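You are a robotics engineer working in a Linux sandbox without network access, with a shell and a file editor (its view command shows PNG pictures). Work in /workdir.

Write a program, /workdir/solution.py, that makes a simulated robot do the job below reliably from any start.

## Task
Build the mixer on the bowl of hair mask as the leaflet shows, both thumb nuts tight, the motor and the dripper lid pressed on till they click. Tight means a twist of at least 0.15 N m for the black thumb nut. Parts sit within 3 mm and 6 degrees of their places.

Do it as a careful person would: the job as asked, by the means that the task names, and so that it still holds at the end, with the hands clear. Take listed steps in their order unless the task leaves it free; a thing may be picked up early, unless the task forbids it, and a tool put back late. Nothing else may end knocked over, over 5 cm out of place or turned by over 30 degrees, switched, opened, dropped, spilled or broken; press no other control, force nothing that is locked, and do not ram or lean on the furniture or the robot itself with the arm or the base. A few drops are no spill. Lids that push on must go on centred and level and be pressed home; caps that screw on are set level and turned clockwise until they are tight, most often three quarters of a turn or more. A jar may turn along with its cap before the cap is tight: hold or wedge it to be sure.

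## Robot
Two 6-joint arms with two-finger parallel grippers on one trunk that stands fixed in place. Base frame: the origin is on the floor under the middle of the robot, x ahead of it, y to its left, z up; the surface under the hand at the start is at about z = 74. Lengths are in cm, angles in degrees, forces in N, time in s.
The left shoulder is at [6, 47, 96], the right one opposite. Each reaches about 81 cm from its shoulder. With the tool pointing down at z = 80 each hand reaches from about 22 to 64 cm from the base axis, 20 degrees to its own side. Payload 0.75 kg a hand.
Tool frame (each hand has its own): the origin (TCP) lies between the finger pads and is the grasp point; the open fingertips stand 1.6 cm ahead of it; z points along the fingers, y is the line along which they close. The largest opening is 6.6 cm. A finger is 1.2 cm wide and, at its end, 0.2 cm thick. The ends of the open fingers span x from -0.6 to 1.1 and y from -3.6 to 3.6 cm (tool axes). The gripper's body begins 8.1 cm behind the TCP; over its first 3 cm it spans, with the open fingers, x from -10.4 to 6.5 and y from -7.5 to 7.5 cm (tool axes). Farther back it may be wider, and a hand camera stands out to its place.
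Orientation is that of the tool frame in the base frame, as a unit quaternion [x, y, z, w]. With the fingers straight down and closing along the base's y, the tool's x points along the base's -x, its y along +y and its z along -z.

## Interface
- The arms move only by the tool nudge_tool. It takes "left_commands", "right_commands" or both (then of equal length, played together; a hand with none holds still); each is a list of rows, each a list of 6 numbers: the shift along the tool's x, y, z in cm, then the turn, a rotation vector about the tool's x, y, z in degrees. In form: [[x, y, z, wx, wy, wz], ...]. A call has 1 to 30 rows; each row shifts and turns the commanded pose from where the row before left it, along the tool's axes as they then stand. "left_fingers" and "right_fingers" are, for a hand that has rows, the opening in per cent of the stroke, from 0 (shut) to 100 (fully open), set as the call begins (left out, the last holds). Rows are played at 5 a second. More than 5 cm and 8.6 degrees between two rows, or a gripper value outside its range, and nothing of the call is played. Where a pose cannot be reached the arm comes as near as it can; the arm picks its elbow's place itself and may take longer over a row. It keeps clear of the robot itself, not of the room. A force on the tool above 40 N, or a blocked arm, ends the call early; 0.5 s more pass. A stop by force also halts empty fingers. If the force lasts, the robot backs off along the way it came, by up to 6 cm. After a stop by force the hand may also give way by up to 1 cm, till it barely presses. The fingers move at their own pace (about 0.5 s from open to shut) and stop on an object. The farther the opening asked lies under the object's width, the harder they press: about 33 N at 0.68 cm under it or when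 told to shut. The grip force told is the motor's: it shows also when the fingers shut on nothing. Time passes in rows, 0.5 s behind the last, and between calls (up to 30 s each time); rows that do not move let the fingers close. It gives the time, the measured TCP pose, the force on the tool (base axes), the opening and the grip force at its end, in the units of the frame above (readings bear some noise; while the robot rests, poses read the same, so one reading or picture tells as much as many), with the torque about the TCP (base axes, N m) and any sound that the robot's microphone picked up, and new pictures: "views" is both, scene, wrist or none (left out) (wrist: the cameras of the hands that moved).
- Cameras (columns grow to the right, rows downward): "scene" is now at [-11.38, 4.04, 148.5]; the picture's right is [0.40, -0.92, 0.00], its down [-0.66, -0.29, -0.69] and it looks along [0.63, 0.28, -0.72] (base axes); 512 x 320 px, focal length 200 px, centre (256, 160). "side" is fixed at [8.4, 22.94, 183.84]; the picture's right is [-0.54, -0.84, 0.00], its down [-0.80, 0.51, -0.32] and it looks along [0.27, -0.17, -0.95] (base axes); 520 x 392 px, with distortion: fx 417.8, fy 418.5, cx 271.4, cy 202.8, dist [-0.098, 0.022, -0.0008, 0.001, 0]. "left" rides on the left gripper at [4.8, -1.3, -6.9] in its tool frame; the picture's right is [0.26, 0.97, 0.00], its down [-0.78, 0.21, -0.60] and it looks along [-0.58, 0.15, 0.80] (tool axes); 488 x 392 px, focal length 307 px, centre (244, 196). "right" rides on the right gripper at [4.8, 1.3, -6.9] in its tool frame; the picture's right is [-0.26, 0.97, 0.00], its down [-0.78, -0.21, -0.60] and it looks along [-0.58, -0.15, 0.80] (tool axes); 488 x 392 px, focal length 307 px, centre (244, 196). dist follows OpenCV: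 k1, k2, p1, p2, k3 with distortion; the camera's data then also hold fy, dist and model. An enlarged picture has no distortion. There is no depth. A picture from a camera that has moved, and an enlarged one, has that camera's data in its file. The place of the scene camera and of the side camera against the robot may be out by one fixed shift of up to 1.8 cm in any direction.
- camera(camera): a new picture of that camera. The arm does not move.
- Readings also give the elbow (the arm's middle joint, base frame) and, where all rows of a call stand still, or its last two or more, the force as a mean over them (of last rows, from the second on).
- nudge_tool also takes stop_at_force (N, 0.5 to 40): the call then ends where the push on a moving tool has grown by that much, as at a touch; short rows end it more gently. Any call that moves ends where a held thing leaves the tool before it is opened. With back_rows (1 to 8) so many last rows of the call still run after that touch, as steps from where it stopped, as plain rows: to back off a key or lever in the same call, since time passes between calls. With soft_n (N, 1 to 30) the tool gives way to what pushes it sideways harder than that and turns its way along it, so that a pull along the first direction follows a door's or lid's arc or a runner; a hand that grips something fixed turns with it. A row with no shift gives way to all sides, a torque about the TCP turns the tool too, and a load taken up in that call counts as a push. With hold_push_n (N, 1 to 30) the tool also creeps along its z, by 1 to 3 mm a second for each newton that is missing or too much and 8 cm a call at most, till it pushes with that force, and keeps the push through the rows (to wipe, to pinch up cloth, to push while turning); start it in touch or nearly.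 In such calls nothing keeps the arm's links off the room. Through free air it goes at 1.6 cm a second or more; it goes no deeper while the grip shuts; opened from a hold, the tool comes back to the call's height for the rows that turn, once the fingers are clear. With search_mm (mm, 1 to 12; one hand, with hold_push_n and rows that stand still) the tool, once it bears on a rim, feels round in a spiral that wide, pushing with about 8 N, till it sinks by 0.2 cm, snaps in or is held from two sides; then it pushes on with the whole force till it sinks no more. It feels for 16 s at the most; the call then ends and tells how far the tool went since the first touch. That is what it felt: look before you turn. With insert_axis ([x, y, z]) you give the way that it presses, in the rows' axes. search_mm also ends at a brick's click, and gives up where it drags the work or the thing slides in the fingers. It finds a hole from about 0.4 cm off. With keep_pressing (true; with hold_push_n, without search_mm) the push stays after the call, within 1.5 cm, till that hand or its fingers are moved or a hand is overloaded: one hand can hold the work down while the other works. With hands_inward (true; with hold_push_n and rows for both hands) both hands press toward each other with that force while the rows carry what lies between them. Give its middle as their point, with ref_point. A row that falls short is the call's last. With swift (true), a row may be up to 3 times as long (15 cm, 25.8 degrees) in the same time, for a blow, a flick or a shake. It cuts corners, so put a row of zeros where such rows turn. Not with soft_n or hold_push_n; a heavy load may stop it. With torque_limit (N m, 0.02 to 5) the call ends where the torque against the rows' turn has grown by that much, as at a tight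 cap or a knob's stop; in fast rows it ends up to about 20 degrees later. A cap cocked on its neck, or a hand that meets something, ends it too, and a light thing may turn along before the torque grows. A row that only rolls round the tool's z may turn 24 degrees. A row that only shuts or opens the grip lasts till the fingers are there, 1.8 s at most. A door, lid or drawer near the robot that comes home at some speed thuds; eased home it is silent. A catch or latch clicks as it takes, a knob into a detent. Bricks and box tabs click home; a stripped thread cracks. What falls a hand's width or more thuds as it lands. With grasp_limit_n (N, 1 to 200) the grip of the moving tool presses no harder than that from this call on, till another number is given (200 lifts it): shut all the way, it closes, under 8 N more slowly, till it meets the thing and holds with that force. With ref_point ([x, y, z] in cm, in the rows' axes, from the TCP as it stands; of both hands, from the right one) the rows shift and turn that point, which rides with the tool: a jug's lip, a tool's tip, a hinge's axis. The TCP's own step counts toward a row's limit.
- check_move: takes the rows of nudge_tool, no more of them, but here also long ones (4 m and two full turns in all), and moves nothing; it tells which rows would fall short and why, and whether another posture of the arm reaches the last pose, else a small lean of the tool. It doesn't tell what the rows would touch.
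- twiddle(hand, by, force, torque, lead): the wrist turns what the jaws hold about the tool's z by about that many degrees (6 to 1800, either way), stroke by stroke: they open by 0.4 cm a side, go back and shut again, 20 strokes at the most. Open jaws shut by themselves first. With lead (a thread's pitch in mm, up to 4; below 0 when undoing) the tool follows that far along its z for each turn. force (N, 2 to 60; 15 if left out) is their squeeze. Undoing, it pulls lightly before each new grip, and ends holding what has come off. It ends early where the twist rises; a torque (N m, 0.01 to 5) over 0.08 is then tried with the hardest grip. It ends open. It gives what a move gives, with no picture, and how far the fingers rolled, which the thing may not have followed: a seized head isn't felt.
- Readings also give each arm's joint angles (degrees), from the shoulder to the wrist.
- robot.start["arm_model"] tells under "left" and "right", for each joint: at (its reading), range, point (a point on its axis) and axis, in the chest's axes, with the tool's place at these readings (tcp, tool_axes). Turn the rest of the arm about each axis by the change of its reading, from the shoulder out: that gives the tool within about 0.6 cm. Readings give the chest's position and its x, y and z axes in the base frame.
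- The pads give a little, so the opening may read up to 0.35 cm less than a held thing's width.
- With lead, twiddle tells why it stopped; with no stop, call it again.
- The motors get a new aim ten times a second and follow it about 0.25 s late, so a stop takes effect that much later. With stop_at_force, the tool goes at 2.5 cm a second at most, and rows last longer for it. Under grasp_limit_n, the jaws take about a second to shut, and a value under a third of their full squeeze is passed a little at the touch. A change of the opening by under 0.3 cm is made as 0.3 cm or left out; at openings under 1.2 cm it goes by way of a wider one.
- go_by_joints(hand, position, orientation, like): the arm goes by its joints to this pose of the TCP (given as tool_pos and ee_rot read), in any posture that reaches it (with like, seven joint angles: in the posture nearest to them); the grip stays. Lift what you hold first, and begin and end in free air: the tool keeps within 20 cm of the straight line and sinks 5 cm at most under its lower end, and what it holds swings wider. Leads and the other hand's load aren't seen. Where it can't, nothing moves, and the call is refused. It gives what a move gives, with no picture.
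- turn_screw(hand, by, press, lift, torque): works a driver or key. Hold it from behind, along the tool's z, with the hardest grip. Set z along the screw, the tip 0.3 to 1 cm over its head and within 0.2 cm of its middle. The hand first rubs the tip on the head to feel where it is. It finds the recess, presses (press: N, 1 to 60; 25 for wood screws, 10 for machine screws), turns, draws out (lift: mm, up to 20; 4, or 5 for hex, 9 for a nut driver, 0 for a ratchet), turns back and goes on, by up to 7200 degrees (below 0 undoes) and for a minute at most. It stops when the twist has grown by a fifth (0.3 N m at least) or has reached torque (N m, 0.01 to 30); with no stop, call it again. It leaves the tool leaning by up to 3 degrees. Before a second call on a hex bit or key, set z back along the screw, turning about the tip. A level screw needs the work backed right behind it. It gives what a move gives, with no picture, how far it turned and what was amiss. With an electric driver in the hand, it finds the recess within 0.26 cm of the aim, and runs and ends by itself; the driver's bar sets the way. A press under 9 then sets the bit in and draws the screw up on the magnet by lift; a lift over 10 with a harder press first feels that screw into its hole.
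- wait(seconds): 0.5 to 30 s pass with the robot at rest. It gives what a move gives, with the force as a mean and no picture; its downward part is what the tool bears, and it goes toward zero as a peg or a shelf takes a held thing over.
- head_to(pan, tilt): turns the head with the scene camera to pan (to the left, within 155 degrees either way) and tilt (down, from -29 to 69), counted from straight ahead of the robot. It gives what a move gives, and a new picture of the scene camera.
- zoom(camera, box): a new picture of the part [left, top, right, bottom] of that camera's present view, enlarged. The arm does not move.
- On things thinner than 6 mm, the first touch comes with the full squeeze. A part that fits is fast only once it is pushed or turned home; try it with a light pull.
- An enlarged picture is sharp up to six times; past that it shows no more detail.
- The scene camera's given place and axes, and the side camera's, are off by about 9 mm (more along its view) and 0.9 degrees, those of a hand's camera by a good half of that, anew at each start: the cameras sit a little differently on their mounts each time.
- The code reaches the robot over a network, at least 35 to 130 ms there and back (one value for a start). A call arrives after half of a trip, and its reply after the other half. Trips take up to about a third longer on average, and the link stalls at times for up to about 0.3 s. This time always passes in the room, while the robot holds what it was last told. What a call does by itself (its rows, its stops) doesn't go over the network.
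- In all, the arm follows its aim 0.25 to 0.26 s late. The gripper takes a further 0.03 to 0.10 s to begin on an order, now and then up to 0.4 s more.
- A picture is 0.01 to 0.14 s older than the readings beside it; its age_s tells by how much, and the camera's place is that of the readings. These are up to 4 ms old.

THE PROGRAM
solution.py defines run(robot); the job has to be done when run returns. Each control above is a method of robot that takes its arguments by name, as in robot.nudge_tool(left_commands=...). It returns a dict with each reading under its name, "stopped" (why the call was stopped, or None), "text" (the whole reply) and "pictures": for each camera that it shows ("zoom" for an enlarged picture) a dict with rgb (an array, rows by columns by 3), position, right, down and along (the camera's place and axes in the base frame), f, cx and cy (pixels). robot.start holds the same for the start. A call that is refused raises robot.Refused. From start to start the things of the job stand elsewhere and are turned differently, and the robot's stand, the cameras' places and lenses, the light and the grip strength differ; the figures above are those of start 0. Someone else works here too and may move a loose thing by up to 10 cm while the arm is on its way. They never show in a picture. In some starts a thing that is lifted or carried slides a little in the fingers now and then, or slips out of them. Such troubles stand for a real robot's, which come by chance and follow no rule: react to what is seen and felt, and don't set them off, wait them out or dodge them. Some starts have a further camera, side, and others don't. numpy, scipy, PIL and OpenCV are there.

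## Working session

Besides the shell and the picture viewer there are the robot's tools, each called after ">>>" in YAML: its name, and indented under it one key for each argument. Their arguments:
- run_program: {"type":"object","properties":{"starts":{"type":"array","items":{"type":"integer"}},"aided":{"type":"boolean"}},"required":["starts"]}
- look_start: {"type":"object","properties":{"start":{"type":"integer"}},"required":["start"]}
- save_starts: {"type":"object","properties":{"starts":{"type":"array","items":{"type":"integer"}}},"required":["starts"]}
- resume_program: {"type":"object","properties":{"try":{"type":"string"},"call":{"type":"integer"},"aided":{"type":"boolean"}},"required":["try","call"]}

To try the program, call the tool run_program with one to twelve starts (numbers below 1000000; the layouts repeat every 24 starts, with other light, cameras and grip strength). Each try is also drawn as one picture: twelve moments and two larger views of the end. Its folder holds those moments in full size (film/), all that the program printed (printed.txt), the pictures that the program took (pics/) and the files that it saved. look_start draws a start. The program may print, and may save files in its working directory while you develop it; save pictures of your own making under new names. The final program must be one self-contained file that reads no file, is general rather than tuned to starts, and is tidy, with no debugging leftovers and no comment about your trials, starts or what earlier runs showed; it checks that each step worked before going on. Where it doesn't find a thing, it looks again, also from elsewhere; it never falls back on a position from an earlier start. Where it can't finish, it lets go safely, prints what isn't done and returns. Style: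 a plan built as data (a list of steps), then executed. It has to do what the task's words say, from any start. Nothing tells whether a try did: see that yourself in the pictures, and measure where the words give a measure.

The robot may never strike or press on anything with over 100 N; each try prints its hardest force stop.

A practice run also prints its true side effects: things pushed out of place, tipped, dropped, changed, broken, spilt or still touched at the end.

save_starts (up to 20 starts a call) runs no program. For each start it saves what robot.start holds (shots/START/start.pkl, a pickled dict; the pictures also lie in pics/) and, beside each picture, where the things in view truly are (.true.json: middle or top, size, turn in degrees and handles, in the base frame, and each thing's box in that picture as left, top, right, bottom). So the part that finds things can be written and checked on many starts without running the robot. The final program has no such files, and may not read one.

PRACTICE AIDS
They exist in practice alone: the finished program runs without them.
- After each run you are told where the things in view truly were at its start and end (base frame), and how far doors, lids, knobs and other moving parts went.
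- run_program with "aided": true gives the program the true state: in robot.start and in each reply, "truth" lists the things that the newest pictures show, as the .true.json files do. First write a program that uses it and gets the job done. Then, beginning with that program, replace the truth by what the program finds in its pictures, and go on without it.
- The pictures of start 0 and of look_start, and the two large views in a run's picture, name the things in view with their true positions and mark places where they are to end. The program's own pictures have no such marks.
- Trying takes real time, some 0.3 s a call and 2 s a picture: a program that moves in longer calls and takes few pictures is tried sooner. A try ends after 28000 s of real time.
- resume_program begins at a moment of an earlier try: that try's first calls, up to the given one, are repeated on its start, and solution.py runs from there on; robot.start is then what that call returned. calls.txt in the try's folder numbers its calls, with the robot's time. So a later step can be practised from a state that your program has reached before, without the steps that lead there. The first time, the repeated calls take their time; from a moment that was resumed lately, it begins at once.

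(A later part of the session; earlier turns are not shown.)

```bash
cd /workdir && cat src/i_ways.py src/j_hands.py
```

```text
# ---------------------------------------------------------------- ways to bring a part to its seat

BACK = 3.5          # how far the open hand stands back from a part before and after it holds it
LIFT = 3.0
PASS_COST = 4.5
STAGE_COST = 6.0


def reach_costs(bench, arm, thing, holds, widths, frame, rise, care=0.2, room_cost=pinch_cost):
    """What it costs to take or leave a part at a frame with each of the holds; infinite where it can't be done.

    An arm that is nearly straight moves in jerks; care tells how much that matters."""
    tools = frame @ inverse(holds)
    postures = arm.solve(np.array([tools, shift(z=rise) @ tools, tools @ shift(z=-BACK)]))
    cost = np.where(np.abs(postures - postures[0]).max((0, -1)) < 40, strain(postures).max(0), np.inf)
    cost += care * (np.maximum(44 - postures[..., 2].min(0), 0) / 2.5) ** 2
    for failed in thing.failed_grips:
        cost += 3 * np.maximum(1 - np.linalg.norm((tools - failed) * (1, 1, 1, 0.2), axis=(-1, -2)), 0)
    bodies, within = bench.bodies(thing), np.isfinite(cost)
    cost[within] += pinch_cost(room_for(arm.limb_balls(postures[0][within])[:, 7:], bodies, 1.5), 0.5) - 0.2
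    for width in np.unique(widths):
        open_hand, shut_hand = hand_balls(opening(width)), hand_balls(round(width, 1))
        places = np.argwhere(np.isfinite(cost) & (widths == width)[:, None])
        for first in range(0, len(places), 150):
            some = tuple(places[first:first + 150].T)
            there, room = tools[some], np.ones(len(some[0]))
            for moved, hand in ((there, open_hand), (there, shut_hand), (there @ shift(z=-BACK / 2), open_hand),
                                (there @ shift(z=-BACK), open_hand), (shift(z=rise / 2) @ there, shut_hand)):
                free = room > 0.1
                room[free] = np.minimum(room[free], room_for(spread_balls(moved[free], hand), bodies))
            cost[some] += room_cost(room)
    return cost


def easiest(bench, thing, grips, onward=0.0):
    """The arm, the hold and the width with which a hand gets to a thing most easily."""
    costs = np.array([reach_costs(bench, arm, thing, grips.holds, grips.width, thing.frame, 1.0) for arm in bench.arms])
    costs += grips.cost[:, None] + onward
    if np.isinf(costs.min()):
        raise Mishap(f"no way to get at the {thing.kind.name}")
    side, grip, spin = cheapest(costs)
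    return bench.arms[side], grips.holds[grip, spin], grips.width[grip]


def centred_grips(kind, holds):
    """Those of the holds in which the pads, once centred on the whole part or on its wall, meet faces that would not slip out."""
    found = []
    for hold, window in product(holds, (0.7, STROKE)):
        points = carry(hold, skin_of(kind))
        points = points[np.abs(points[:, 1]) < window]
        inner, outer = (points[between_pads(points, margin), 1] for margin in (0.2, -0.2))
        if len(inner) > 15 and np.ptp(outer) - np.ptp(inner) < 0.15 and np.ptp(outer) < min(window * 1.5, STROKE - 1):
            hold, width = shift(0, -(outer.max() + outer.min()) / 2) @ hold, np.ceil(5 * np.ptp(outer)) / 5
            open_hand = spread_balls(inverse(hold) @ [shift(), shift(z=-1.5)], hand_balls(opening(width)))
            room = room_for(open_hand, [(kind.shape, shift())]).min()
            found += [([hold], width, 15 * (np.ptp(outer) - np.ptp(inner)) + 100 / len(inner) + pinch_cost(room))] * bool(room > 0.1)
    if not found:
        raise Mishap(f"the {kind.name} is out of reach")
    return Grips(*map(np.array, zip(*found)))


def rough_grip(bench, thing):
    """The arm, the hold and the width of some grip on a thing that lies awkwardly, by drawing lots and improving on the best."""
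    shape, random = thing.kind.shape, np.random.default_rng(len(thing.failed_grips))
    heading, tilt, roll = random.uniform((0, -70, -30), (360, 70, 30), (150000, 3)).T
    tools = turn(2, heading) @ turn(1, 180 + tilt) @ turn(2, roll)
    spots = shape.centre + shape.half * random.uniform(-0.9, 0.9, (len(tools), 3))
    tools[:, :3, 3] = carry(thing.frame, spots) - tools[:, :3, :3] @ PAD
    holds = inverse(tools[np.isfinite(np.min([strain(arm.solve(tools)) for arm in bench.arms], 0))][:8000]) @ thing.frame
    for spread in (1.0, 1.0, 0.7, 0.5, 0.3):
        grips = centred_grips(thing.kind, holds)
        costs = [reach_costs(bench, arm, thing, grips.holds, grips.width, thing.frame, 1.0, 0.2, lambda room: 10 * np.maximum(0.6 - room, 0))
                 for arm in bench.arms]
        best = grips.holds[np.argsort(np.min(costs, (0, 2)) + grips.cost)[:20], 0]
        holds = np.vstack([best, [nudged(hold, spread * random.normal(0, (0.3, 0.3, 0.3, 4, 4, 4)), PAD) for hold in best for _ in range(80)]])
    return easiest(bench, thing, centred_grips(thing.kind, holds))


def free_spots(bench, thing, kind, count=4):
    """Level places within both arms' reach and away from the bench's edge, where a kind of part can stand for a while."""
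    shape, spots = kind.shape, []
    known = np.vstack([carry(frame, body.hull)[:, :2] for body, frame in (t.body for t in bench.boards + [bench.bowl])])
    planes = ConvexHull(known).equations
    foot = np.c_[shape.hull[:, :2] * (1 + 0.6 / shape.half[0]), np.zeros(len(shape.hull))][::1 + len(shape.hull) // 60]
    others = [t.screen for t in bench.things if t is not thing]
    for x, y, yaw in product(np.arange(24, 58, 1.5), np.arange(-20, 21, 1.5), range(0, 360, 45) if kind.keyed else (0,)):
        far, inward = max(length(arm.foot[:2, 3] - (x, y)) for arm in bench.arms), -(planes @ (x, y, 1)).max()
        frame = shift(x, y) @ turn(2, yaw) @ shift(*-shape.centre[:2])
        if far < 68 and inward > 0.5 * shape.half[0]:
            on = bench.over_board(carry(frame, foot)) > 0
            if on.all() or not on.any():
                frame[2, 3] = BOARD_Z if on.any() else TABLE_Z
                balls = spread_balls(frame, filling_of(kind))
                room = room_for(np.c_[balls[:, :2], np.maximum(balls[:, 2], BOARD_Z + 1.8), balls[:, 3]], others, 4.0)
                if room > 1.0:
                    spots.append((far - 1.5 * room - (0.7 if thing.kind.stands else 2.0) * min(inward, 6), frame))
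    chosen = []
    for _, frame in sorted(spots, key=lambda spot: spot[0]):
        if all(length(difference(frame, other) * (1, 1, 1, 0, 0, 0.04)) > 4 for other in chosen):
            chosen.append(frame)
    return chosen[:count]


def slide_way(bench, arm, thing, tool):
    """The level shift by which the tool, with what it holds, best slides a part to where good grips reach it."""
    grips, balls, options = grips_of(thing.kind), spread_balls(thing.frame, filling_of(thing.kind)), []
    balls[:, 2] = np.maximum(balls[:, 2], lowest(balls) + 0.75)
    level, others = bench.over_board(thing.centre[None])[0] > 0, [t.body for t in bench.things if t not in (thing, arm.load)]
    for way in np.vstack([ring(far, 36) for far in (3, 6, 9, 12, 15)]):
        shifts = np.array([shift(*share * way) for share in np.linspace(0.1, 1, 10)])
        postures = arm.solve(shifts @ tool)
        if np.isfinite(strain(postures)).all() and ((bench.over_board((shifts @ np.r_[thing.centre, 1])[:, :3]) > 0) == level).all():
            if room_for(spread_balls(shifts, balls), others).min() > 0 and bench.clearance(arm, postures, without=[thing]).min() > 0.1:
                options.append((length((shifts[-1] @ thing.frame - arm.foot)[:2, 3]), shifts[-1]))
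    ways = [way for _, way in sorted(options, key=lambda option: option[0])[:12]]
    costs = [min(reach_costs(bench, hand, thing, grips.holds, grips.width, way @ thing.frame, LIFT).min() for hand in bench.arms) for way in ways]
    if not ways:
        raise Mishap(f"there is no room to slide the {thing.kind.name} nearer")
    return ways[np.argmin(costs)]


class Ways:
    """For each arm and grip, the cost of the rest of a part's way: straight to its seat, by the other hand, or by a stop on the bench."""

    def __init__(self, bench, thing, step, base):
        self.bench, self.thing, self.step, self.base, self.grips = bench, thing, step, base, grips_of(thing.kind)
        self.rest = {arm: self.seat_costs(arm, self.grips.holds, self.grips.width).min((0, 2)) for arm in bench.arms}
        self.spots = None

    def costs_at(self, arm, frame, holds=None, lift=LIFT):
        widths = self.grips.width if holds is None else np.array([arm.width])
        return reach_costs(self.bench, arm, self.thing, self.grips.holds if holds is None else holds, widths, frame, lift)

    def seat_costs(self, arm, holds, widths):
        base, slant = self.base.frame, np.degrees(np.arccos(np.clip(-holds[:, :1, 2, 2], -1, 1)))
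        usable = slant[:, 0] < self.step.slant
        costs = np.full((len(self.step.seats),) + holds.shape[:2], np.inf)
        for cost, seat in zip(costs, self.step.seats):
            if usable.any():
                cost[usable] = reach_costs(self.bench, arm, self.thing, holds[usable], widths[usable], base @ seat, self.step.entry + 2, 1.0)
        stretch = length((base @ self.step.seats[0] - arm.foot)[:2, 3])
        return costs + 2 * (slant / max(self.step.slant, 30)) ** 2 + (max(stretch - 66, 0) / 6) ** 2

    def widen(self):
        """Takes in the ways that need more than one grip."""
        if self.spots is None:
            arms, passes = self.bench.arms, passes_of(self.thing.kind)
            frames = free_spots(self.bench, self.thing, self.thing.kind) if self.thing.kind.stands else []
            stops = [{arm: self.costs_at(arm, frame).min(1) for arm in arms} for frame in frames]
            for _ in range(3):
                onward = [STAGE_COST + min((stop[arm] + self.grips.cost + self.rest[arm]).min() for arm in arms) for stop in stops]
                for arm in arms:
                    passed = PASS_COST + (passes + self.grips.cost + self.rest[arm.mate]).min(1)
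                    self.rest[arm] = np.min([self.rest[arm], passed, *[stop[arm] + rest for stop, rest in zip(stops, onward)]], 0)
            self.spots = list(zip(frames, onward))

    def first_grip(self, lift):
        """The arm, the hold and the width with which to take the part from where it is, if there are any."""
        taking = [self.costs_at(arm, self.thing.frame, lift=lift) + self.grips.cost[:, None] for arm in self.bench.arms]
        for _ in range(2):
            costs = np.array([cost + self.rest[arm][:, None] for cost, arm in zip(taking, self.bench.arms)])
            if costs.min() > PASS_COST + 3:
                self.widen()
        side, grip, spin = cheapest(costs)
        return (self.bench.arms[side], self.grips.holds[grip, spin], self.grips.width[grip]) if np.isfinite(costs.min()) else None

    def next_move(self, arm):
        """What the arm that holds the part does next: ("fit", seat), ("stage", frame) or ("pass", holds and widths)."""
        spins = turn(2, np.arange(0, 360, 360 if self.thing.kind.keyed else 5))
        holds = (self.thing.local @ spins)[None]
        costs = self.seat_costs(arm, holds, np.array([arm.width]))[:, 0]
        seat, spin = cheapest(costs)
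        moves = [(costs.min(), "fit", self.step.seats[seat] @ spins[spin].T)]
        if costs.min() > PASS_COST + 3:
            self.widen()
            for frame, onward in self.spots:
                costs = self.costs_at(arm, frame, holds)[0]
                moves.append((costs.min() + onward, "stage", frame @ spins[costs.argmin()].T))
            if not self.thing.kind.keyed:
                costs = pinch_cost(room_to_pass(self.grips, self.thing.local, arm.width, 2))
                costs += (self.grips.cost + self.rest[arm.mate])[:, None]
                best = [np.unravel_index(k, costs.shape) for k in np.argsort(costs, None)[:8] if np.isfinite(costs.flat[k])]
                moves.append((costs.min() + PASS_COST, "pass", [(self.grips.holds[k, 2 * s], self.grips.width[k]) for k, s in best]))
        cost, *move = min(moves, key=lambda option: option[0])
        if np.isinf(cost):
            raise Mishap(f"no way to bring the {self.thing.kind.name} to its place")
        if move[0] == "pass":
            alike = (self.grips.width == arm.width) & (self.grips.holds[:, 0, :3, 2] @ self.thing.local[:3, 2] > 0.97)
            self.rest[arm][alike] = np.maximum(self.rest[arm][alike], cost) + PASS_COST
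        return move


# ---------------------------------------------------------------- taking, passing and setting down

MEETING_POINTS = ((32, -6, 102), (36, -12, 100), (28, 0, 106), (36, -4, 110))


def unspun(thing, like):
    """The thing's frame, turned about its own axis to lie like another frame, unless its turn matters."""
    return thing.frame if thing.kind.keyed else thing.frame @ turn(2, yaw_of(inverse(thing.frame) @ like))


def close_on(arm, thing, width):
    arm.fingers(0)
    if not width - 0.55 < arm.gap < width + 0.12:
        withdraw(arm, opening(width))
        thing.loosen(0.5, 8)
        raise Mishap(f"the fingers did not get the {thing.kind.name}")
    take_on(arm, thing, width)


def take_on(arm, thing, width, centred=True):
    """Notes that a thing rides with the hand from now on. The pads centre a round stretch."""
    local = inverse(arm.frame) @ thing.frame
    handle = carry(local, (*thing.kind.handle, 0))
    between = handle + local[:3, 2] * ((PAD - handle) @ local[:3, 2])
    thing.attach(arm, shift(0, -between[1] * centred) @ local, np.zeros((6, 6)))
    arm.load, arm.width = thing, width
    thing.stir(0.12, 3.0)


def check_load(bench, arm):
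    """Makes sure that the hand still has its part, and finds how it lies there."""
    thing = arm.load
    if arm.gap < 0.2:
        let_go(arm, STROKE)
        raise Lost(thing)
    if not bench.look(arm, thing):
        raise Mishap(f"the {thing.kind.name} can't be made out in the hand")


def let_go(arm, gap=None, parent=None):
    """Opens the fingers; the thing stays where it is."""
    thing, frame = arm.load, arm.load.frame
    arm.fingers(opening(arm.width) if gap is None else gap)
    arm.load = None
    thing.attach(parent, frame if parent is None else inverse(parent.frame) @ frame, doubt(0.15, 3.0))


def reach_for(bench, arm, thing, hold, width):
    """Brings the open fingers round a thing."""
    planned = thing.frame

    def goal(back=0.0):
        return unspun(thing, planned) @ inverse(hold) @ shift(z=-back)

    bench.park(arm.mate)
    bench.travel(arm, arm.solve(goal(BACK)), opening(width))
    if not bench.look(arm, thing):
        raise Lost(thing)
    postures = arm.solve(np.array([goal(1.8), goal()]))
    moved = length(difference(thing.frame, planned, thing.kind.shape.centre)[:3])
    if moved > 1.5 or np.isinf(strain(postures)).any() or bench.clearance(arm, postures, without=[thing]).min() < 0:
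        raise Mishap(f"the {thing.kind.name} lies otherwise than it seemed")
    arm.glide(goal(1.8))
    arm.settle(goal(1.5), within=0.08)
    arm.glide(goal(), 0.3, free=False)


def withdraw(arm, gap):
    arm.fingers(gap)
    arm.glide(arm.frame @ shift(z=-BACK), 0.4, free=False)


def pick(bench, arm, thing, hold, width, lift):
    thing.failed_grips.append(thing.frame @ inverse(hold))
    reach_for(bench, arm, thing, hold, width)
    close_on(arm, thing, width)
    thing.failed_grips.pop()
    arm.glide(shift(z=lift) @ arm.frame, 0.4, free=False)
    check_load(bench, arm)


def stage(bench, arm, frame):
    """Sets the held part down."""
    thing = arm.load
    bench.park(arm.mate)
    bench.travel(arm, arm.solve(shift(z=LIFT) @ frame @ inverse(thing.local)))
    check_load(bench, arm)
    tool = frame @ inverse(thing.local)
    arm.settle(shift(z=0.7) @ tool, within=0.1)
    arm.glide(shift(z=-0.15) @ tool, 0.2, free=False)
    let_go(arm)
    thing.attach(None, frame, doubt((0.3, 0.3, 0.05), (1.0, 1.0, 5.0)))
    arm.glide(arm.frame @ shift(z=-BACK), free=False)


def put_down(bench, arm):
    """Lays a part on a free place, if possible in a way in which it rests, and takes it as missing."""
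    thing, kind = arm.load, arm.load.kind
    rests = np.concatenate([frames[::1 + len(frames) // 12] for frames in resting_frames(kind)[not kind.stands:]])
    rests = rests[:, None] @ SPINS[:1 if kind.keyed else None]
    bottom = min(carry(frame, shape.hull)[:, 2].min() for shape, frame in (thing.body, arm.body))
    hanging = SPINS[:, None] @ shift(*-thing.centre[:2], 0.4 - bottom) @ thing.frame
    frames = np.concatenate([rests.reshape(-1, 1, 4, 4), hanging])
    extra = np.r_[np.degrees(np.arccos(np.clip(rests[..., 2, 2], -1, 1))).ravel() / 60, np.full(len(hanging), 20)]
    radius = 0.7 * kind.shape.radius
    spots = free_spots(bench, thing, Kind("room", Shape(rod((0, 0, 0), UP, radius, None))), 6)
    costs = [reach_costs(bench, arm, thing, thing.local @ inverse(frames), np.full(len(frames), arm.width), spot, LIFT)[:, 0] + extra + rank / 2
             for rank, spot in enumerate(spots)]
    if not spots or np.isinf(np.min(costs)):
        raise Mishap(f"there is no place to lay the {kind.name} down")
    spot, way = cheapest(costs)
    tool = spots[spot] @ frames[way, 0] @ inverse(thing.local)
    bench.park(arm.mate)
    bench.travel(arm, arm.solve(shift(z=LIFT) @ tool))
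    arm.glide(tool, 0.2, free=False)
    let_go(arm)
    thing.missing = True
    arm.glide(arm.frame @ shift(z=-BACK), free=False)


def lift_nearer(bench, thing, arm, hold, width):
    """Takes a part with a rough grip, and lays it on a free place."""
    thing.failed_grips.append(thing.frame @ inverse(hold))
    reach_for(bench, arm, thing, hold, width)
    arm.fingers(0)
    if arm.gap > 0.1:
        take_on(arm, thing, width, False)
        thing.stir(0.3, 8.0)
        arm.glide(shift(z=LIFT) @ arm.frame, 0.4, free=False)
        bench.look(arm, thing)
        put_down(bench, arm)
    else:
        withdraw(arm, opening(width))
        thing.missing = True
    search(bench, thing)


def meeting(bench, giver, options):
    """Postures in which the two hands can meet, for the first of the taker's holds that allows it."""
    taker, thing = giver.mate, giver.load
    turns = np.array([turn(2, heading) @ turn(1, 180 - tilt) @ turn(2, roll) for tilt in (15, 40, 65, 90, 115)
                      for heading in giver.mirror * np.arange(30, 151, 30) for roll in range(0, 360, 30)])
    tools = np.concatenate([shift(*(point - carry(frame @ thing.local, thing.kind.shape.centre))) @ frame[None]
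                            for point in MEETING_POINTS for frame in turns])
    for hold, width in options:
        others = tools @ thing.local @ inverse(hold)
        mine, theirs = giver.solve(np.array([tools, tools @ shift(z=-5)])), taker.solve(np.array([others, others @ shift(z=-5)]))
        facing = np.maximum(0.5 - taker.mirror * others[:, 1, 2], 0) + np.maximum(0.5 - giver.mirror * tools[:, 1, 2], 0)
        cost = strain(mine).max(0) + strain(theirs).max(0) + 3 * facing
        cost += (np.abs(mine[0] - mine[1]).max(1) / 25) ** 2 + (np.abs(theirs[0] - theirs[1]).max(1) / 25) ** 2
        for k in np.argsort(cost)[:30]:
            balls = np.vstack([spread_balls(tools[k], hand_balls(STROKE)), spread_balls(others[k] @ shift(z=-5), hand_balls(STROKE))])
            if cost[k] < 4 and room_for(balls, bench.bodies(), 3.0) > 2.5:
                return mine[0, k], hold, width
    raise Mishap(f"the hands find no way to pass the {thing.kind.name}")


def hand_over(bench, giver, options):
    taker, thing = giver.mate, giver.load
    joints, hold, width = meeting(bench, giver, options)
    bench.travel(giver, joints)
    planned = thing.frame

    def goal(back=0.0):
        return unspun(thing, planned) @ inverse(hold) @ shift(z=-back)

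    bench.travel(taker, taker.solve(goal(5)), width + AJAR)
    check_load(bench, giver)
    for back in (2.5, 1.2):
        bench.measure(taker.camera, bench.snap(taker, [thing]), thing)
        taker.glide(goal(back))
    taker.settle(goal(1.2), within=0.06)
    taker.glide(goal(), 0.3, free=False)
    close_on(taker, thing, width)
    giver.load = None
    giver.fingers(giver.width + AJAR)
    giver.glide(giver.frame @ shift(z=-5), 0.3, free=False)
    check_load(bench, taker)
    bench.park(giver)
```

```bash
cd /workdir && cat src/m_job.py harness.py; cat dev_wrapper.py; cat tools/mis.sh tools/seg.sh tools/ed.py
```

```text
# ---------------------------------------------------------------- the job


def stud_strain(bench, frame):
    """How awkward it is to turn the nuts, were the bowl at this frame."""
    tools = np.array([[frame @ shift(*xy, z) @ turn(1, 180) for z in (15, 19.5)] for xy in STUDS])
    return np.min([strain(arm.solve(tools) * (1, 1, 1, 1, 1, 0)).max(1) for arm in bench.arms], 0).max()


def draw_bowl_near(bench, step):
    """Where the hands can't get straight over the nuts, draws the bowl nearer by its rim."""
    bowl = bench.bowl
    for _ in range(3):
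        if stud_strain(bench, bowl.frame) < 0.4:
            return
        bench.inspect(bench.left, bowl)
        others = [t.body for t in bench.things if t.root is not bowl]
        wall = np.array([(*xy, z, 0.3) for radius, z in ((6.1, 0.4), (6.5, 2.5), (7, 5), (7.5, 8.5)) for xy in ring(radius, 48)])
        options = []
        for way in (shift(x, y) for x in np.arange(-20, 0.1, 1.0) for y in np.arange(-10, 14.1, 1.0)):
            if (way @ bowl.frame)[0, 3] > 37 and stud_strain(bench, shift(0.7, -0.7) @ way @ bowl.frame) < 0.3:
                sweep = np.array([shift(*share * way[:3, 3]) @ bowl.frame for share in (0.25, 0.5, 0.75, 1)])
                room = room_for(spread_balls(sweep, wall), others, 2.0).min()
                options += [(length(way[:3, 3]) - 1.5 * room, way)] * bool(room > 0.3)
        if not options:
            raise Mishap("there is no room to draw the bowl nearer")
        way = min(options, key=lambda option: option[0])[1]
        side = turn(2, np.degrees(np.arctan2(way[1, 3], way[0, 3])) - yaw_of(bowl.frame)) @ shift(7.5, 0, 8.4)
        holds = inverse(np.array([side @ turn(1, 180 + lean) @ turn(2, np.array([90, -90])) for lean in (6, 13, 20)]))
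        onward = reach_costs(bench, bench.left, bowl, holds, np.full(3, 1.2), way @ bowl.frame, 1.0)
        arm, hold, width = easiest(bench, bowl, Grips(holds, np.full(3, 1.2), np.array([0, 0.4, 1.0])), onward)
        reach_for(bench, arm, bowl, hold, width)
        arm.fingers(0)
        start = arm.frame
        arm.glide(way @ start, 0.12, free=False)
        bowl.local = shift(*(arm.frame - start)[:2, 3]) @ bowl.local
        bowl.loosen((0.5, 0.5, 0.01), (0.01, 0.01, 8))
        arm.relax()
        withdraw(arm, opening(width))
        bench.inspect(arm, bowl, 2)
    if stud_strain(bench, bowl.frame) >= 0.4:
        raise Mishap("the bowl stays too far away")


def hook_nearer(bench, thing):
    """Puts the drip pin into the hole of a part that no hand gets at, and slides the part to a better place."""
    pin, corners = bench.all(PIN)[0], carry(thing.frame, thing.kind.shape.hull)
    seat = inverse(thing.frame) @ shift(*thing.centre[:2], corners[:, 2].min() + 0.5)
    with bring(bench, pin, Step("hook", None, seats=(seat,), entry=np.ptp(corners[:, 2]) - 0.5, slant=70), thing) as descent:
        arm = descent.arm
        way = slide_way(bench, arm, thing, descent.tool(0))
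        descent.line_up()
        descent.feel_down()
        start = arm.frame
        arm.glide(way @ start, 0.15, free=False)
        thing.local = shift(*(arm.frame - start)[:2, 3]) @ thing.local
        thing.stir(0.3, 20.0)
    put_down(bench, arm)


def fetch_nearer(bench, thing):
    """Gets a part that no good grip reaches to where the hands have more choice."""
    holed = thing.kind in (NUT, BUSH, ORANGE, BLUE, CAP, DRIPPER) and abs(wrap(tilt_of(thing.frame), 180)) < 12
    try:
        grip = rough_grip(bench, thing)
    except Mishap:
        if not holed:
            raise
        grip = None
    if holed and (grip is None or len(thing.failed_grips) % 3 == 2):
        hook_nearer(bench, thing)
    else:
        lift_nearer(bench, thing, *grip)


def bring(bench, thing, step, base):
    """Takes a part from where it lies to the hand that can fit it. Gives the descent that is left to do."""
    if thing.missing:
        search(bench, thing)
    ways = Ways(bench, thing, step, base)
    for _ in range(8):
        arm = next((arm for arm in bench.arms if arm.load), None)
        if arm is None:
            arm = bench.left if thing.centre[1] > 3 else bench.right
            bench.park(arm.mate)
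            if thing.parent is None:
                identify(bench, arm, thing)
            else:
                bench.inspect(arm, thing, 2)
            lift = max(thing.kind.lift, step.entry + 0.5 if thing.parent else 0)
            grip = ways.first_grip(lift)
            if grip is None:
                fetch_nearer(bench, thing)
                continue
            arm, hold, width = grip
            pick(bench, arm, thing, hold, width, lift)
        move, target = ways.next_move(arm)
        if move == "fit":
            return Descent(bench, arm, step, base, target)
        {"stage": stage, "pass": hand_over}[move](bench, arm, target)
    raise Mishap(f"the {thing.kind.name} does not get to its place")


def mount(bench, step):
    """Fetches a part and puts it on its seat."""
    spare = [thing for thing in bench.all(step.kind) if thing not in bench.fitted.values()]
    thing = min(spare, key=lambda t: (t.parent is None, t.missing, t.tries, length(t.centre - bench.bowl.centre)))
    thing.tries += 1
    if not any(arm.load for arm in bench.arms):
        bench.park(bench.right)
        bench.inspect(bench.left, bench.fitted[step.base])
    with bring(bench, thing, step, bench.fitted[step.base]) as descent:
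        thing.seat = descent.seat
        step.finish(descent)
    check_seat(bench, descent.arm, thing, step.proud)
    bench.fitted[step.name] = thing
    if step.kind is LID and thing.seat[0, 0] < 0:
        bench.fitted["beater 1"], bench.fitted["beater 2"] = bench.fitted["beater 2"], bench.fitted["beater 1"]


@dataclass
class Step:
    name: str
    action: object
    base: str = "bowl"    # the fitted part that carries the new one, or that the step works on
    kind: Kind = None
    seats: tuple = ()     # the new part's frame in its base's; either one where there are two
    entry: float = 0.0    # how far above its seat it first may touch
    finish: object = lay
    proud: float = 0.0    # how far above its seat it may stay for now
    slant: float = 110    # the greatest angle between the hand and the part's axis
    guide: str = ""       # the shaft that it slides down on
    slides: float = 0.0   # from how far above its seat it slides home by itself
    tries: int = 8
    vital: bool = True    # the work can't go on without it


PLAN = [
    Step("survey of the bench", survey, tries=3),
    Step("bowl within reach", draw_bowl_near, tries=1, vital=False),
    *[Step(f"beater {n}", mount, "bowl", BEATER, (shift(*xy, 1.3),), 2.5) for n, xy in enumerate(SHAFTS, 1)],
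    Step("bowl within reach, with the beaters out of its way", draw_bowl_near, tries=3, vital=False),
    Step("lid", mount, "bowl", LID, (shift(z=9.3), shift(z=9.3) @ turn(2, 180)), 3.8),
    *[Step(f"bush {n}", mount, "lid", BUSH, (shift(*xy, -0.49),), 3.0, guide=f"beater {n}") for n, xy in enumerate(SHAFTS, 1)],
    *[Step(f"orange gear {n}", mount, "lid", ORANGE, (shift(*xy, 0.91),), 1.6, guide=f"beater {n}") for n, xy in enumerate(SHAFTS, 1)],
    Step("blue gear", mount, "lid", BLUE, (shift(*DRIVE, 0.9),), 2.4),
    Step("cover", mount, "lid", COVER, (shift(),), 4.2, proud=0.1),
    Step("thumb nut 1", mount, "lid", NUT, (shift(*STUDS[0], 3.26),), 0.9, start_nut, THREAD, 5),
    Step("thumb nut 1 tight", tighten_nut, "thumb nut 1", tries=4),
    Step("thumb nut 2", mount, "lid", NUT, (shift(*STUDS[1], 3.26),), 0.9, start_nut, THREAD, 5),
    Step("thumb nut 2 tight", tighten_nut, "thumb nut 2", tries=4),
    Step("thumb nut 1 still tight", tighten_nut, "thumb nut 1", tries=3, vital=False),
    Step("lid square on the bowl", square_lid, "cover", tries=2, vital=False),
    Step("motor", mount, "cover", MOTOR, (shift(*DRIVE, 3.26),), 1.6, snap_on, 0.2, 50),
    Step("motor clicked", press_home, "motor", tries=2, vital=False),
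    Step("dripper", mount, "lid", DRIPPER, (shift(*SPOUT, -1.2),), 1.2),
    Step("dripper lid", mount, "dripper", CAP, (shift(z=5.7),), 0.5, snap_on, 0.2, 50),
    Step("dripper lid clicked", press_home, "dripper lid", tries=2, vital=False),
    Step("drip pin", mount, "dripper lid", PIN, (shift(z=1.5 - 5.52),), 5.6, slant=95, slides=3.3),
    Step("lid still square", square_lid, "motor", tries=2, vital=False),
]


def lose(bench, thing):
    """Gives a thing up as missing, unless fitted parts ride on it that would hide it. A clicked lid goes with its dripper."""
    capped = [cap for cap in bench.all(CAP) if cap.clicked and cap in bench.fitted.values()]
    thing = thing.parent if thing in capped else thing
    if all(t.parent is not thing or t.kind is BEATER or t in capped for t in bench.fitted.values()):
        for rider in bench.things:
            if rider.parent is thing and rider not in bench.fitted.values():
                lose(bench, rider)
        fallen = shift(z=TABLE_Z - carry(thing.frame, thing.kind.shape.hull)[:, 2].min()) @ thing.frame
        thing.false_places.append(fallen[:2, 3])
        thing.attach(None, fallen, doubt(1.0, 10.0))
        thing.missing = True
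        for name in [name for name, fitted in bench.fitted.items() if fitted is thing is not bench.bowl]:
            del bench.fitted[name]
            bench.done.discard(name)


def back_off(bench, arm):
    """Takes a hand out of a tight place, upward or backward."""
    for _ in range(2):
        ways = np.array([arm.joints, arm.raised(arm.joints, 4), arm.solve(arm.frame @ shift(z=-4))])
        halves = bench.clearance(arm, (ways + arm.joints) / 2, limit=1.5)
        room = np.where(np.isfinite(strain(ways)), bench.clearance(arm, ways, limit=1.5) + halves, -np.inf)
        if room.argmax():
            arm.follow([ways[room.argmax()]], 0.3, free=False)


def recover(bench, mishap, start_anew):
    """Gets the hands clear after a mishap, and finds again what was lost."""
    for arm in sorted(bench.arms, key=lambda arm: bool(arm.load)):
        thing = arm.load
        if thing:
            arm.fingers(0)
            if arm.gap < 0.2:
                let_go(arm, opening(arm.width))
                lose(bench, thing)
        back_off(bench, arm)
    for arm in bench.arms:
        if arm.load and start_anew:
            with suppress(Mishap):
                put_down(bench, arm)
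    lost = mishap.thing if isinstance(mishap, Lost) and mishap.thing.parent not in bench.arms else None
    if lost and lost.root is not bench.bowl:
        lose(bench, lost)
    if lost or start_anew or any(thing.missing for thing in bench.things):
        view = overlook(bench)
        if not follow_bowl(bench, view) and lost and not lost.missing:
            lose(bench, lost)
        review(bench, bench.head, view)
    if bench.bowl.missing:
        search(bench, bench.bowl)


def execute(bench, plan):
    """Works through the plan, always at the first step that isn't done. Gives the names of the steps that failed."""
    setbacks, passed_over = Counter(), []
    while todo := [step for step in plan if step.name not in bench.done and step.name not in passed_over]:
        step = todo[0]
        try:
            for arm in bench.arms:
                if arm.load and arm.load.kind is not step.kind:
                    put_down(bench, arm)
            step.action(bench, step)
            bench.done.add(step.name)
        except (Mishap, bench.robot.Refused) as mishap:
            print(f"{step.name}: {mishap}")
            setbacks[step.name] += 1
            with suppress(Mishap, bench.robot.Refused):
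                recover(bench, mishap, setbacks[step.name] % 3 == 0)
            if setbacks[step.name] >= step.tries:
                if step.vital:
                    break
                passed_over.append(step.name)
    return [step.name for step in plan if step.name not in bench.done]


def run(robot):
    bench = Bench(robot)
    undone = execute(bench, PLAN)
    for arm in bench.arms:
        with suppress(Mishap, robot.Refused):
            if arm.load:
                put_down(bench, arm)
            bench.park(arm)
    print("Not done: " + ", ".join(undone) if undone else "The mixer is built.")
"""Development wrappers: logging, overlays, checkpoints."""
import sys,os,time,pickle,io,json,glob
sys.path.insert(0,'/workdir')
import core
from core import *
np.set_printoptions(precision=2,suppress=True,linewidth=200)
KINDS={k.name:k for k in vars(core).values() if isinstance(k,Kind)}
TRUE={'mixer bowl':BOWL,'bowl lid':LID,'wire beater':BEATER,'grey bush':BUSH,'orange gear':ORANGE,'blue gear':BLUE,'gear cover':COVER,'black thumb nut':NUT,'cordless motor':MOTOR,'oil dripper':DRIPPER,'dripper lid':CAP,'red drip pin':PIN}
class S: n=0; robot=None; out=None; truth=[]; pic=0; save="runs" in os.getcwd(); t0=time.time()
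def log(*a):
    if S.out is None: S.out=open('log.txt','w')
    print("%4d"%S.n,*a,file=S.out,flush=True)
S.seen={}
core.print=lambda *a: (log('MISHAP',*a),print(*a))
def watch(truth):
    for t in truth:
        if t['name'] in ('cordless motor','mixer bowl','oil dripper','dripper lid','red drip pin','gear cover','bowl lid','blue gear'):
            o=S.seen.get(t['name'])
            if o is None or length(np.subtract(o['centre'],t['centre']))>0.25 or abs(wrap(o['yaw']-t['yaw']))>4:
                if o is not None and o['centre'][2]<79 and t['centre'][2]<79: log('  moved',t['name'],o['centre'],o['yaw'],'->',t['centre'],t['yaw'])
                S.seen[t['name']]=t
class Spy:
    def __init__(s,robot): s.r=robot; s.start=robot.start; s.Refused=robot.Refused; S.robot=s
    def __getattr__(s,name):
        def f(**k):
            S.n+=1
            try: r=getattr(s.r,name)(**k)
            except s.Refused as e: log('REFUSED',name,str(e)[:200]); raise
            if r.get('truth'): S.truth=r['truth']+(S.truth if k.get('camera')=='scene' and name=='zoom' else []); watch(r['truth'])
            extra=[l for l in r['text'].split('\n') if l and not l.startswith(('left_','right_','left joints','right joints','time_s','chest','head pan','zoom','scene','picture','stops so far','taken'))]
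            if r['stopped'] or (extra and name not in('zoom',)): log('   !',name,r['stopped'] or '',[e[:220] for e in extra if e!=r['stopped']])
            return r
        return f
def overlay(view,shape,frames,name):
    out=[view.outline(shape,T,500)[1] for T in frames]; px=np.vstack(out)
    if not len(px): return
    lo,hi=np.maximum(px.min(0)-25,0).astype(int),np.minimum(px.max(0)+25,view.size).astype(int)
    k=400/max(hi-lo); im=cv2.resize(view.rgb[lo[1]:hi[1],lo[0]:hi[0]],None,fx=k,fy=k,interpolation=cv2.INTER_CUBIC)
    im=(255*(im/255.)**0.75).astype(np.uint8)
    for P,c in zip(out,[(255,0,255),(0,255,255)]):
        for p in P[::1 if c[0] else 3]:
            x,y=(p-lo+0.5)*k-0.5; cv2.circle(im,(int(x*8),int(y*8)),7,c,-1,cv2.LINE_AA,3)
    os.makedirs('m',exist_ok=True); cv2.imwrite('m/%04d_%s.jpg'%(S.n,name.replace(' ','')),im[::-1,::-1,::-1])
def true_of(thing):
    c=[t for t in S.truth if TRUE.get(t['name']) is thing.kind]
    return min(c,key=lambda t:length(thing.centre-t['centre'])) if c else None
def wrap_(owner,name,after=None,before=None):
    old=getattr(owner,name)
    def new(*a,**k):
        if before: before(*a,**k)
        r=old(*a,**k)
        if after: after(r,*a,**k)
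        return r
    setattr(owner,name,new)
def on_match(fit,bench,view,kind,frame,unsure):
    d=difference(fit.frame,frame,kind.shape.centre)
    S.last='%s score %.2f seen %d step %s chi %.0f'%(kind.name,fit.score,fit.seen,d,d@np.linalg.solve(unsure,d))
    if kind.name=='fingers': log('  m',S.last)
    elif S.save: overlay(view,kind.shape,[fit.frame,frame],kind.name)
def on_measure(r,bench,camera,view,thing,*a):
    if r is None: return
    t=true_of(thing)
    log('  m' if r else '  m FAIL',getattr(camera.parent,'side','head')[0],S.last,*(['true',thing.centre-t['centre'],'tilt %.1f/%d'%(tilt_of(thing.frame),t['tilt'])] if t else []))
wrap_(Bench,'match',on_match); wrap_(Bench,'measure',on_measure)
wrap_(Bench,'route',lambda r,b,arm,goal,gap=None: log(' travel',arm.side,goal.round(),'short %.1f'%r[1]))
wrap_(Arm,'settle',lambda r,arm,goal,point=(0,0,0),*a,**k: log('  settle',difference(arm.frame,goal,point)))
wrap_(Arm,'fingers',lambda r,arm,gap,**k: log('  fingers',arm.side,gap,'->',arm.gap,arm.reply[arm.side+'_grip_force']))
wrap_(core.Descent,'sink',lambda r,d,h: log('  sink to %.2f at %.2f'%(h,d.height),'aside',d.aside,'off',difference(d.arm.frame,d.tool(d.height),d.thing.local[:3,3]),'F',d.arm.reply[d.arm.side+'_force'],'gap',d.arm.gap))
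def pitch(hold): return round(float(np.degrees(np.arctan2(-hold[0,2],-hold[2,2]))))
wrap_(core,'pick',before=lambda b,arm,thing,hold,width,lift: log('PICK',arm.side,thing.kind.name,'pitch',pitch(hold),'w',width,'at',thing.centre))
wrap_(core,'stage',before=lambda b,arm,frame: log('STAGE',arm.side,frame[:3,3]))
wrap_(core,'hand_over',before=lambda b,arm,o: log('PASS',arm.side,[pitch(h) for h,w in o]))
wrap_(core.Descent,'line_up',before=lambda d: log('FIT',d.arm.side,d.step.name,'pitch',pitch(d.arm.load.local)))
wrap_(core,'put_down',before=lambda b,arm: log('PUT DOWN',arm.side))
wrap_(core,'follow_bowl',lambda r,b,v: log('FOLLOW BOWL',r,b.bowl.centre,'%.0f'%yaw_of(b.bowl.frame)))
wrap_(core,'search',before=lambda b,t: log('SEARCH',t.kind.name))
wrap_(core,'check_seat',lambda r,b,arm,t,*a: log('SEAT',t.kind.name,np.array(seat_error(t,t.parent.frame@t.seat))))
def on_look_for(r,b,camera,view,things,found):
    for thing in things:
        t=true_of(thing); sc=np.array([s.score for s in found if s.kind is thing.kind][:3])
        if thing.missing and len(things)>1 and camera is not b.head and not (sc>0.2).any(): continue
        log('  spot',thing.kind.name,*(['MISSING'] if thing.missing else [thing.centre,'tilt %d'%tilt_of(thing.frame)]+(['true',thing.centre-t['centre'],t['tilt']] if t else [])),sc)
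        if thing.missing and len(things)==1 and S.save: cv2.imwrite('m/%04d_miss_%s.jpg'%(S.n,thing.kind.name.replace(' ','')),view.rgb[:,:,::-1])
wrap_(core,'look_for',on_look_for)
wrap_(core,'identify',lambda r,b,arm,t: log('IDENT',t.kind.name,t.centre,'tilt %d'%tilt_of(t.frame),*(['true',t.centre-true_of(t)['centre'],true_of(t)['tilt']] if true_of(t) else [])))
def yaws(): return [(t['name'],t['yaw']) for t in S.truth if t['name'] in('mixer bowl','bowl lid')]
wrap_(core,'lid_askew',lambda r,b: log('ASKEW %.1f bowl %.1f lid %.1f'%(r,yaw_of(b.bowl.frame),yaw_of(b.fitted['lid'].frame)),yaws()))
wrap_(core,'hook_nearer',before=lambda b,t: log('HOOK',t.kind.name,t.centre))
wrap_(core,'slide_way',lambda r,*a: log('SLIDE',r[:3,3]))
wrap_(core,'fetch_nearer',before=lambda b,t: log('FETCH NEARER',t.kind.name))
wrap_(core,'seat_error',lambda r,t,seat: log('  nut off',np.array(r)) if t.kind is NUT and t.parent in t.belief.nodes[:6] and r[1]<1 else 0)
def hook(step):
    act=step.action
    def action(b,s):
        log('STEP',s.name); act(b,s); b.done.add(s.name); checkpoint(b,s.name)
    step.action=action
for _s in PLAN: hook(_s)
def resume(robot,path,upto=None):
    robot=Spy(robot); b=restore('/workdir/runs/'+path+'.pkl'); log('undone',execute(b,PLAN[:upto])); return b
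os.makedirs('m',exist_ok=True) if S.save else 0
class P(pickle.Pickler):
    def persistent_id(s,o):
        if isinstance(o,Kind): return o.name
        if isinstance(o,Spy): return 'robot'
class U(pickle.Unpickler):
    def persistent_load(s,i): return S.robot if i=='robot' else KINDS[i]
def checkpoint(bench,tag):
    os.makedirs('ck',exist_ok=True)
    for a in bench.arms: a.reply={k:v for k,v in a.reply.items() if k!='pictures'}
    with open('ck/%s.pkl'%tag,'wb') as f: P(f).dump((bench,S.n))
    log('CHECKPOINT',tag,'call',S.n,'real %.0f cpu %.0f'%(time.time()-S.t0,time.process_time()),'robot',bench.left.reply['time_s'])
def restore(path):
    bench,S.n=U(open(path,'rb')).load(); vars(bench).setdefault('clutter',[])
    for a in bench.arms: a.droop=a.droop*(int(path.split('runs/')[1][:3])>44)
    return bench
def true_things(start):
    T={}
    for f in glob.glob('/workdir/shots/%d/pics/*.true.json'%start):
        for t in json.load(open(f))['things']: T[(t['name'],tuple(t['centre']))]=t
    return list(T.values())
def _before_follow(arm,path,*a,**k): S.f0=(arm.joints.copy(),arm.aim.copy(),arm.droop.copy())
def _after_follow(r,arm,path,pace=1.0,rest=1,free=True,**k):
    with open('servo.jsonl','a') as f: f.write(json.dumps(dict(n=S.n,side=arm.side,q0=S.f0[0].tolist(),a0=S.f0[1].tolist(),droop=S.f0[2].tolist(),path=np.array(path).tolist(),aim=arm.aim.tolist(),q=arm.joints.tolist(),free=free,pace=pace,rest=rest,load=arm.load.kind.name if arm.load else None,t=arm.reply['time_s'],stop=bool(r)))+'\n')
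def rejoin(b,run,n):
    """Arms' state as it was after call n of a run."""
    S.n=n
    for a in b.arms: a.note(S.robot.start)
    for l in open('/workdir/runs/%s/servo.jsonl'%run):
        d=json.loads(l)
        if d['n']<=n:
            a=b.left if d['side']=='left' else b.right; a.aim=np.array(d['aim']); a.droop=np.array(d['droop'])
def tr(*names): return [(t['name'][-5:],t['centre'],t['yaw'],t['tilt']) for t in S.truth if t['name'] in names and t['centre'][2]>78]
wrap_(Arm,'roll',lambda r,arm,d,*a,**k: log('  roll %.0f at %.0f T %.2f F %.0f'%(d,arm.rolled,arm.twist,arm.push),*tr('bowl lid','black thumb nut')) if d>0 else 0)
wrap_(Arm,'press',lambda r,arm,goal,way,force,*a,**k: log('  press',force,'F',arm.reply[arm.side+'_force'],'at',difference(arm.frame,goal)))
_t=core.tighten
def _tighten(arm):
    old=arm.play
    def play(*a,**k): r=old(*a,**k); log('   tighten at %.0f T %.2f F %.0f'%(arm.rolled,arm.twist,arm.push),*tr('bowl lid')); return r
    arm.play=play
    try: return _t(arm)
    finally: del arm.play
core.tighten=_tighten
import sys; sys.path.insert(0,'/workdir')
from harness import *
def run(robot): core.run(Spy(robot))
#!/bin/bash
for d in /workdir/runs/$1_start*; do echo "== ${d##*_}: $(grep CHECKPOINT $d/log.txt | tail -1 | cut -c1-90)"; grep -e MISHAP -e Traceback $d/log.txt | sed 's/MISHAP //; s/is not where it was thought to be/LOST/; s/ the / /g' | awk '{n=$1; $1=""; if($0==p){c++} else {if(p)printf "%s%s%s;", pn, p, (c>1?" x"c:""); p=$0; pn=n; c=1}} END{printf "%s%s%s\n", pn, p, (c>1?" x"c:"")}' | cut -c1-${W:-900}; done
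#!/bin/bash
# seg.sh run start from to
grep -v -e "m fingers" -e "stops so far" /workdir/runs/$1_start$2/log.txt | awk -v a=$3 -v b=$4 '$1>=a && $1<=b' | cut -c1-${W:-170}
def edit(p,*pairs):
    p='/workdir/'+p; s=open(p).read()
    for a,b in pairs:
        assert s.count(a)==1,(p,s.count(a),a); s=s.replace(a,b)
    open(p,'w').write(s)
def between(p,a,b,new):
    p='/workdir/'+p; s=open(p).read(); i=s.index(a); j=s.index(b,i) if b else len(s)
    open(p,'w').write(s[:i]+new+s[j:])
```

```bash
cd /workdir && ls runs | tail -30 | tr '\n' ' '; W=150 tools/seg.sh 042 51 790 850 | grep -v -e " m " -e settle | head -70
```

```text
041_start32 041_start33 041_start34 041_start35 041_start36 041_start37 041_start38 041_start39 042_start40 042_start41 042_start42 042_start43 042_start49 042_start51 042_start53 042_start54 042_start56 042_start57 042_start58 042_start61 043_start49 043_start53 044_start41 044_start49 044_start53 044_start58 045_start35 045_start36 045_start40 045_start56  790   press 7 F [3.8, -3.6, 12.0] at [-0.11 -0.09 -0.07 -0.05 -0.22  0.07]
 791   roll 312 at 156 T 0.02 F 14 ('l lid', [44.1, 14.2, 84.7], 138.0, 0) ('b nut', [47.9, 10.3, 88.0], -118.0, 0) ('b nut', [39.7, 17.6, 87.6], 11.0
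 796   fingers left 0 -> 2.02 32.5
 797   press 7 F [-8.9, 7.4, 6.7] at [-0.06 -0.08  0.12 -0.46 -0.24 -0.18]
 798   roll 312 at 155 T 0.02 F 11 ('l lid', [44.0, 14.3, 84.7], 139.0, 0) ('b nut', [47.9, 10.3, 87.9], -68.0, 0) ('b nut', [39.7, 17.6, 87.6], 11.0,
 803   fingers left 0 -> 2.08 33.3
 804   press 7 F [-3.5, 2.5, 5.8] at [-0.14  0.1  -0.16  0.3   0.1   0.07]
 805   roll 312 at 156 T -0.01 F 7 ('l lid', [44.0, 14.3, 84.7], 139.0, 0) ('b nut', [47.9, 10.4, 87.8], -19.0, 0) ('b nut', [39.5, 17.6, 87.6], 12.0,
 810   fingers left 0 -> 2.05 32.5
 811   press 7 F [11.8, -10.9, 14.6] at [-0.04  0.01  0.16 -0.3  -0.2   0.08]
 813   roll 312 at 155 T 0.03 F 8 ('l lid', [44.0, 14.3, 84.7], 139.0, 0) ('b nut', [47.9, 10.4, 87.7], 29.0, 0) ('b nut', [39.7, 17.6, 87.6], 11.0, 0
 818   fingers left 0 -> 2.02 32.8
 819   press 7 F [12.8, -10.4, 14.6] at [ 0.01 -0.    0.14 -0.07 -0.48  0.07]
 821   roll 312 at 155 T 0.09 F 12 ('l lid', [44.1, 14.3, 84.7], 139.0, 0) ('b nut', [48.0, 10.4, 87.6], 80.0, 0) ('b nut', [39.7, 17.6, 87.6], 12.0, 
 826   fingers left 0 -> 2.08 32.3
 827   press 7 F [13.1, -12.3, 14.3] at [ 0.01  0.05  0.18 -0.01 -0.38  0.33]
 828    ! nudge_tool stopped in row 3 (left hand): the torque grew by the amount asked; the commanded pose is now the measured one []
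 828   roll 312 at -146 T -0.11 F 1 ('l lid', [43.9, 14.1, 84.7], 142.0, 0) ('b nut', [48.0, 10.5, 87.6], 71.0, 0) ('b nut', [39.4, 17.2, 87.6], 15.0,
 829    tighten at -145 T 0.14 F 0 ('l lid', [44.0, 14.2, 84.7], 141.0, 0)
 830    tighten at -142 T 0.21 F 1 ('l lid', [44.2, 14.3, 84.7], 139.0, 0)
 831    tighten at -139 T 0.22 F 6 ('l lid', [44.2, 14.3, 84.7], 139.0, 0)
 832    tighten at -135 T 0.10 F 11 ('l lid', [44.2, 14.2, 84.7], 138.0, 0)
 833    tighten at -133 T 0.17 F 5 ('l lid', [44.2, 14.2, 84.7], 138.0, 0)
 834    tighten at -130 T 0.22 F 11 ('l lid', [44.2, 14.2, 84.7], 138.0, 0)
 835   moved mixer bowl [44.0, 14.2, 78.4] 149.0 -> [45.7, 15.7, 78.7] 130.0
 835    ! nudge_tool stopped in row 14 (left hand): the held thing left the tool; the commanded pose is now the measured one []
 835   roll 286 at -35 T -0.03 F 1 ('l lid', [46.1, 15.2, 85.2], 130.0, 5) ('b nut', [49.5, 10.6, 87.7], 50.0, 5) ('b nut', [42.4, 19.0, 88.6], 3.0, 5
 836    tighten at -32 T 0.04 F 7 ('l lid', [46.1, 15.2, 85.3], 131.0, 5)
 837    tighten at -29 T 0.09 F 5 ('l lid', [46.1, 15.1, 85.4], 131.0, 6)
 838    tighten at -26 T 0.06 F 1 ('l lid', [45.9, 15.1, 85.4], 132.0, 6)
 839    tighten at -23 T 0.06 F 7 ('l lid', [45.9, 15.1, 85.4], 132.0, 6)
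 840   moved mixer bowl [45.7, 15.7, 78.7] 130.0 -> [45.5, 15.4, 78.6] 132.0
 840    tighten at -20 T 0.09 F 6 ('l lid', [46.0, 15.0, 85.5], 133.0, 6)
 841    tighten at -17 T 0.05 F 9 ('l lid', [45.9, 14.8, 85.4], 134.0, 6)
 842   moved mixer bowl [45.5, 15.4, 78.6] 132.0 -> [45.2, 15.2, 78.4] 136.0
 842   roll 173 at 156 T 0.06 F 0 ('l lid', [45.3, 15.1, 84.7], 143.0, 0) ('b nut', [49.5, 11.4, 87.6], 63.0, 0) ('b nut', [40.7, 18.0, 87.6], 16.0, 0
 847 MISHAP thumb nut 2 tight: the left hand is held up
 848 STEP thumb nut 2 tight
 849  travel left [ 41.  48.  40.  -0.  93. 156.] short -0.2
```

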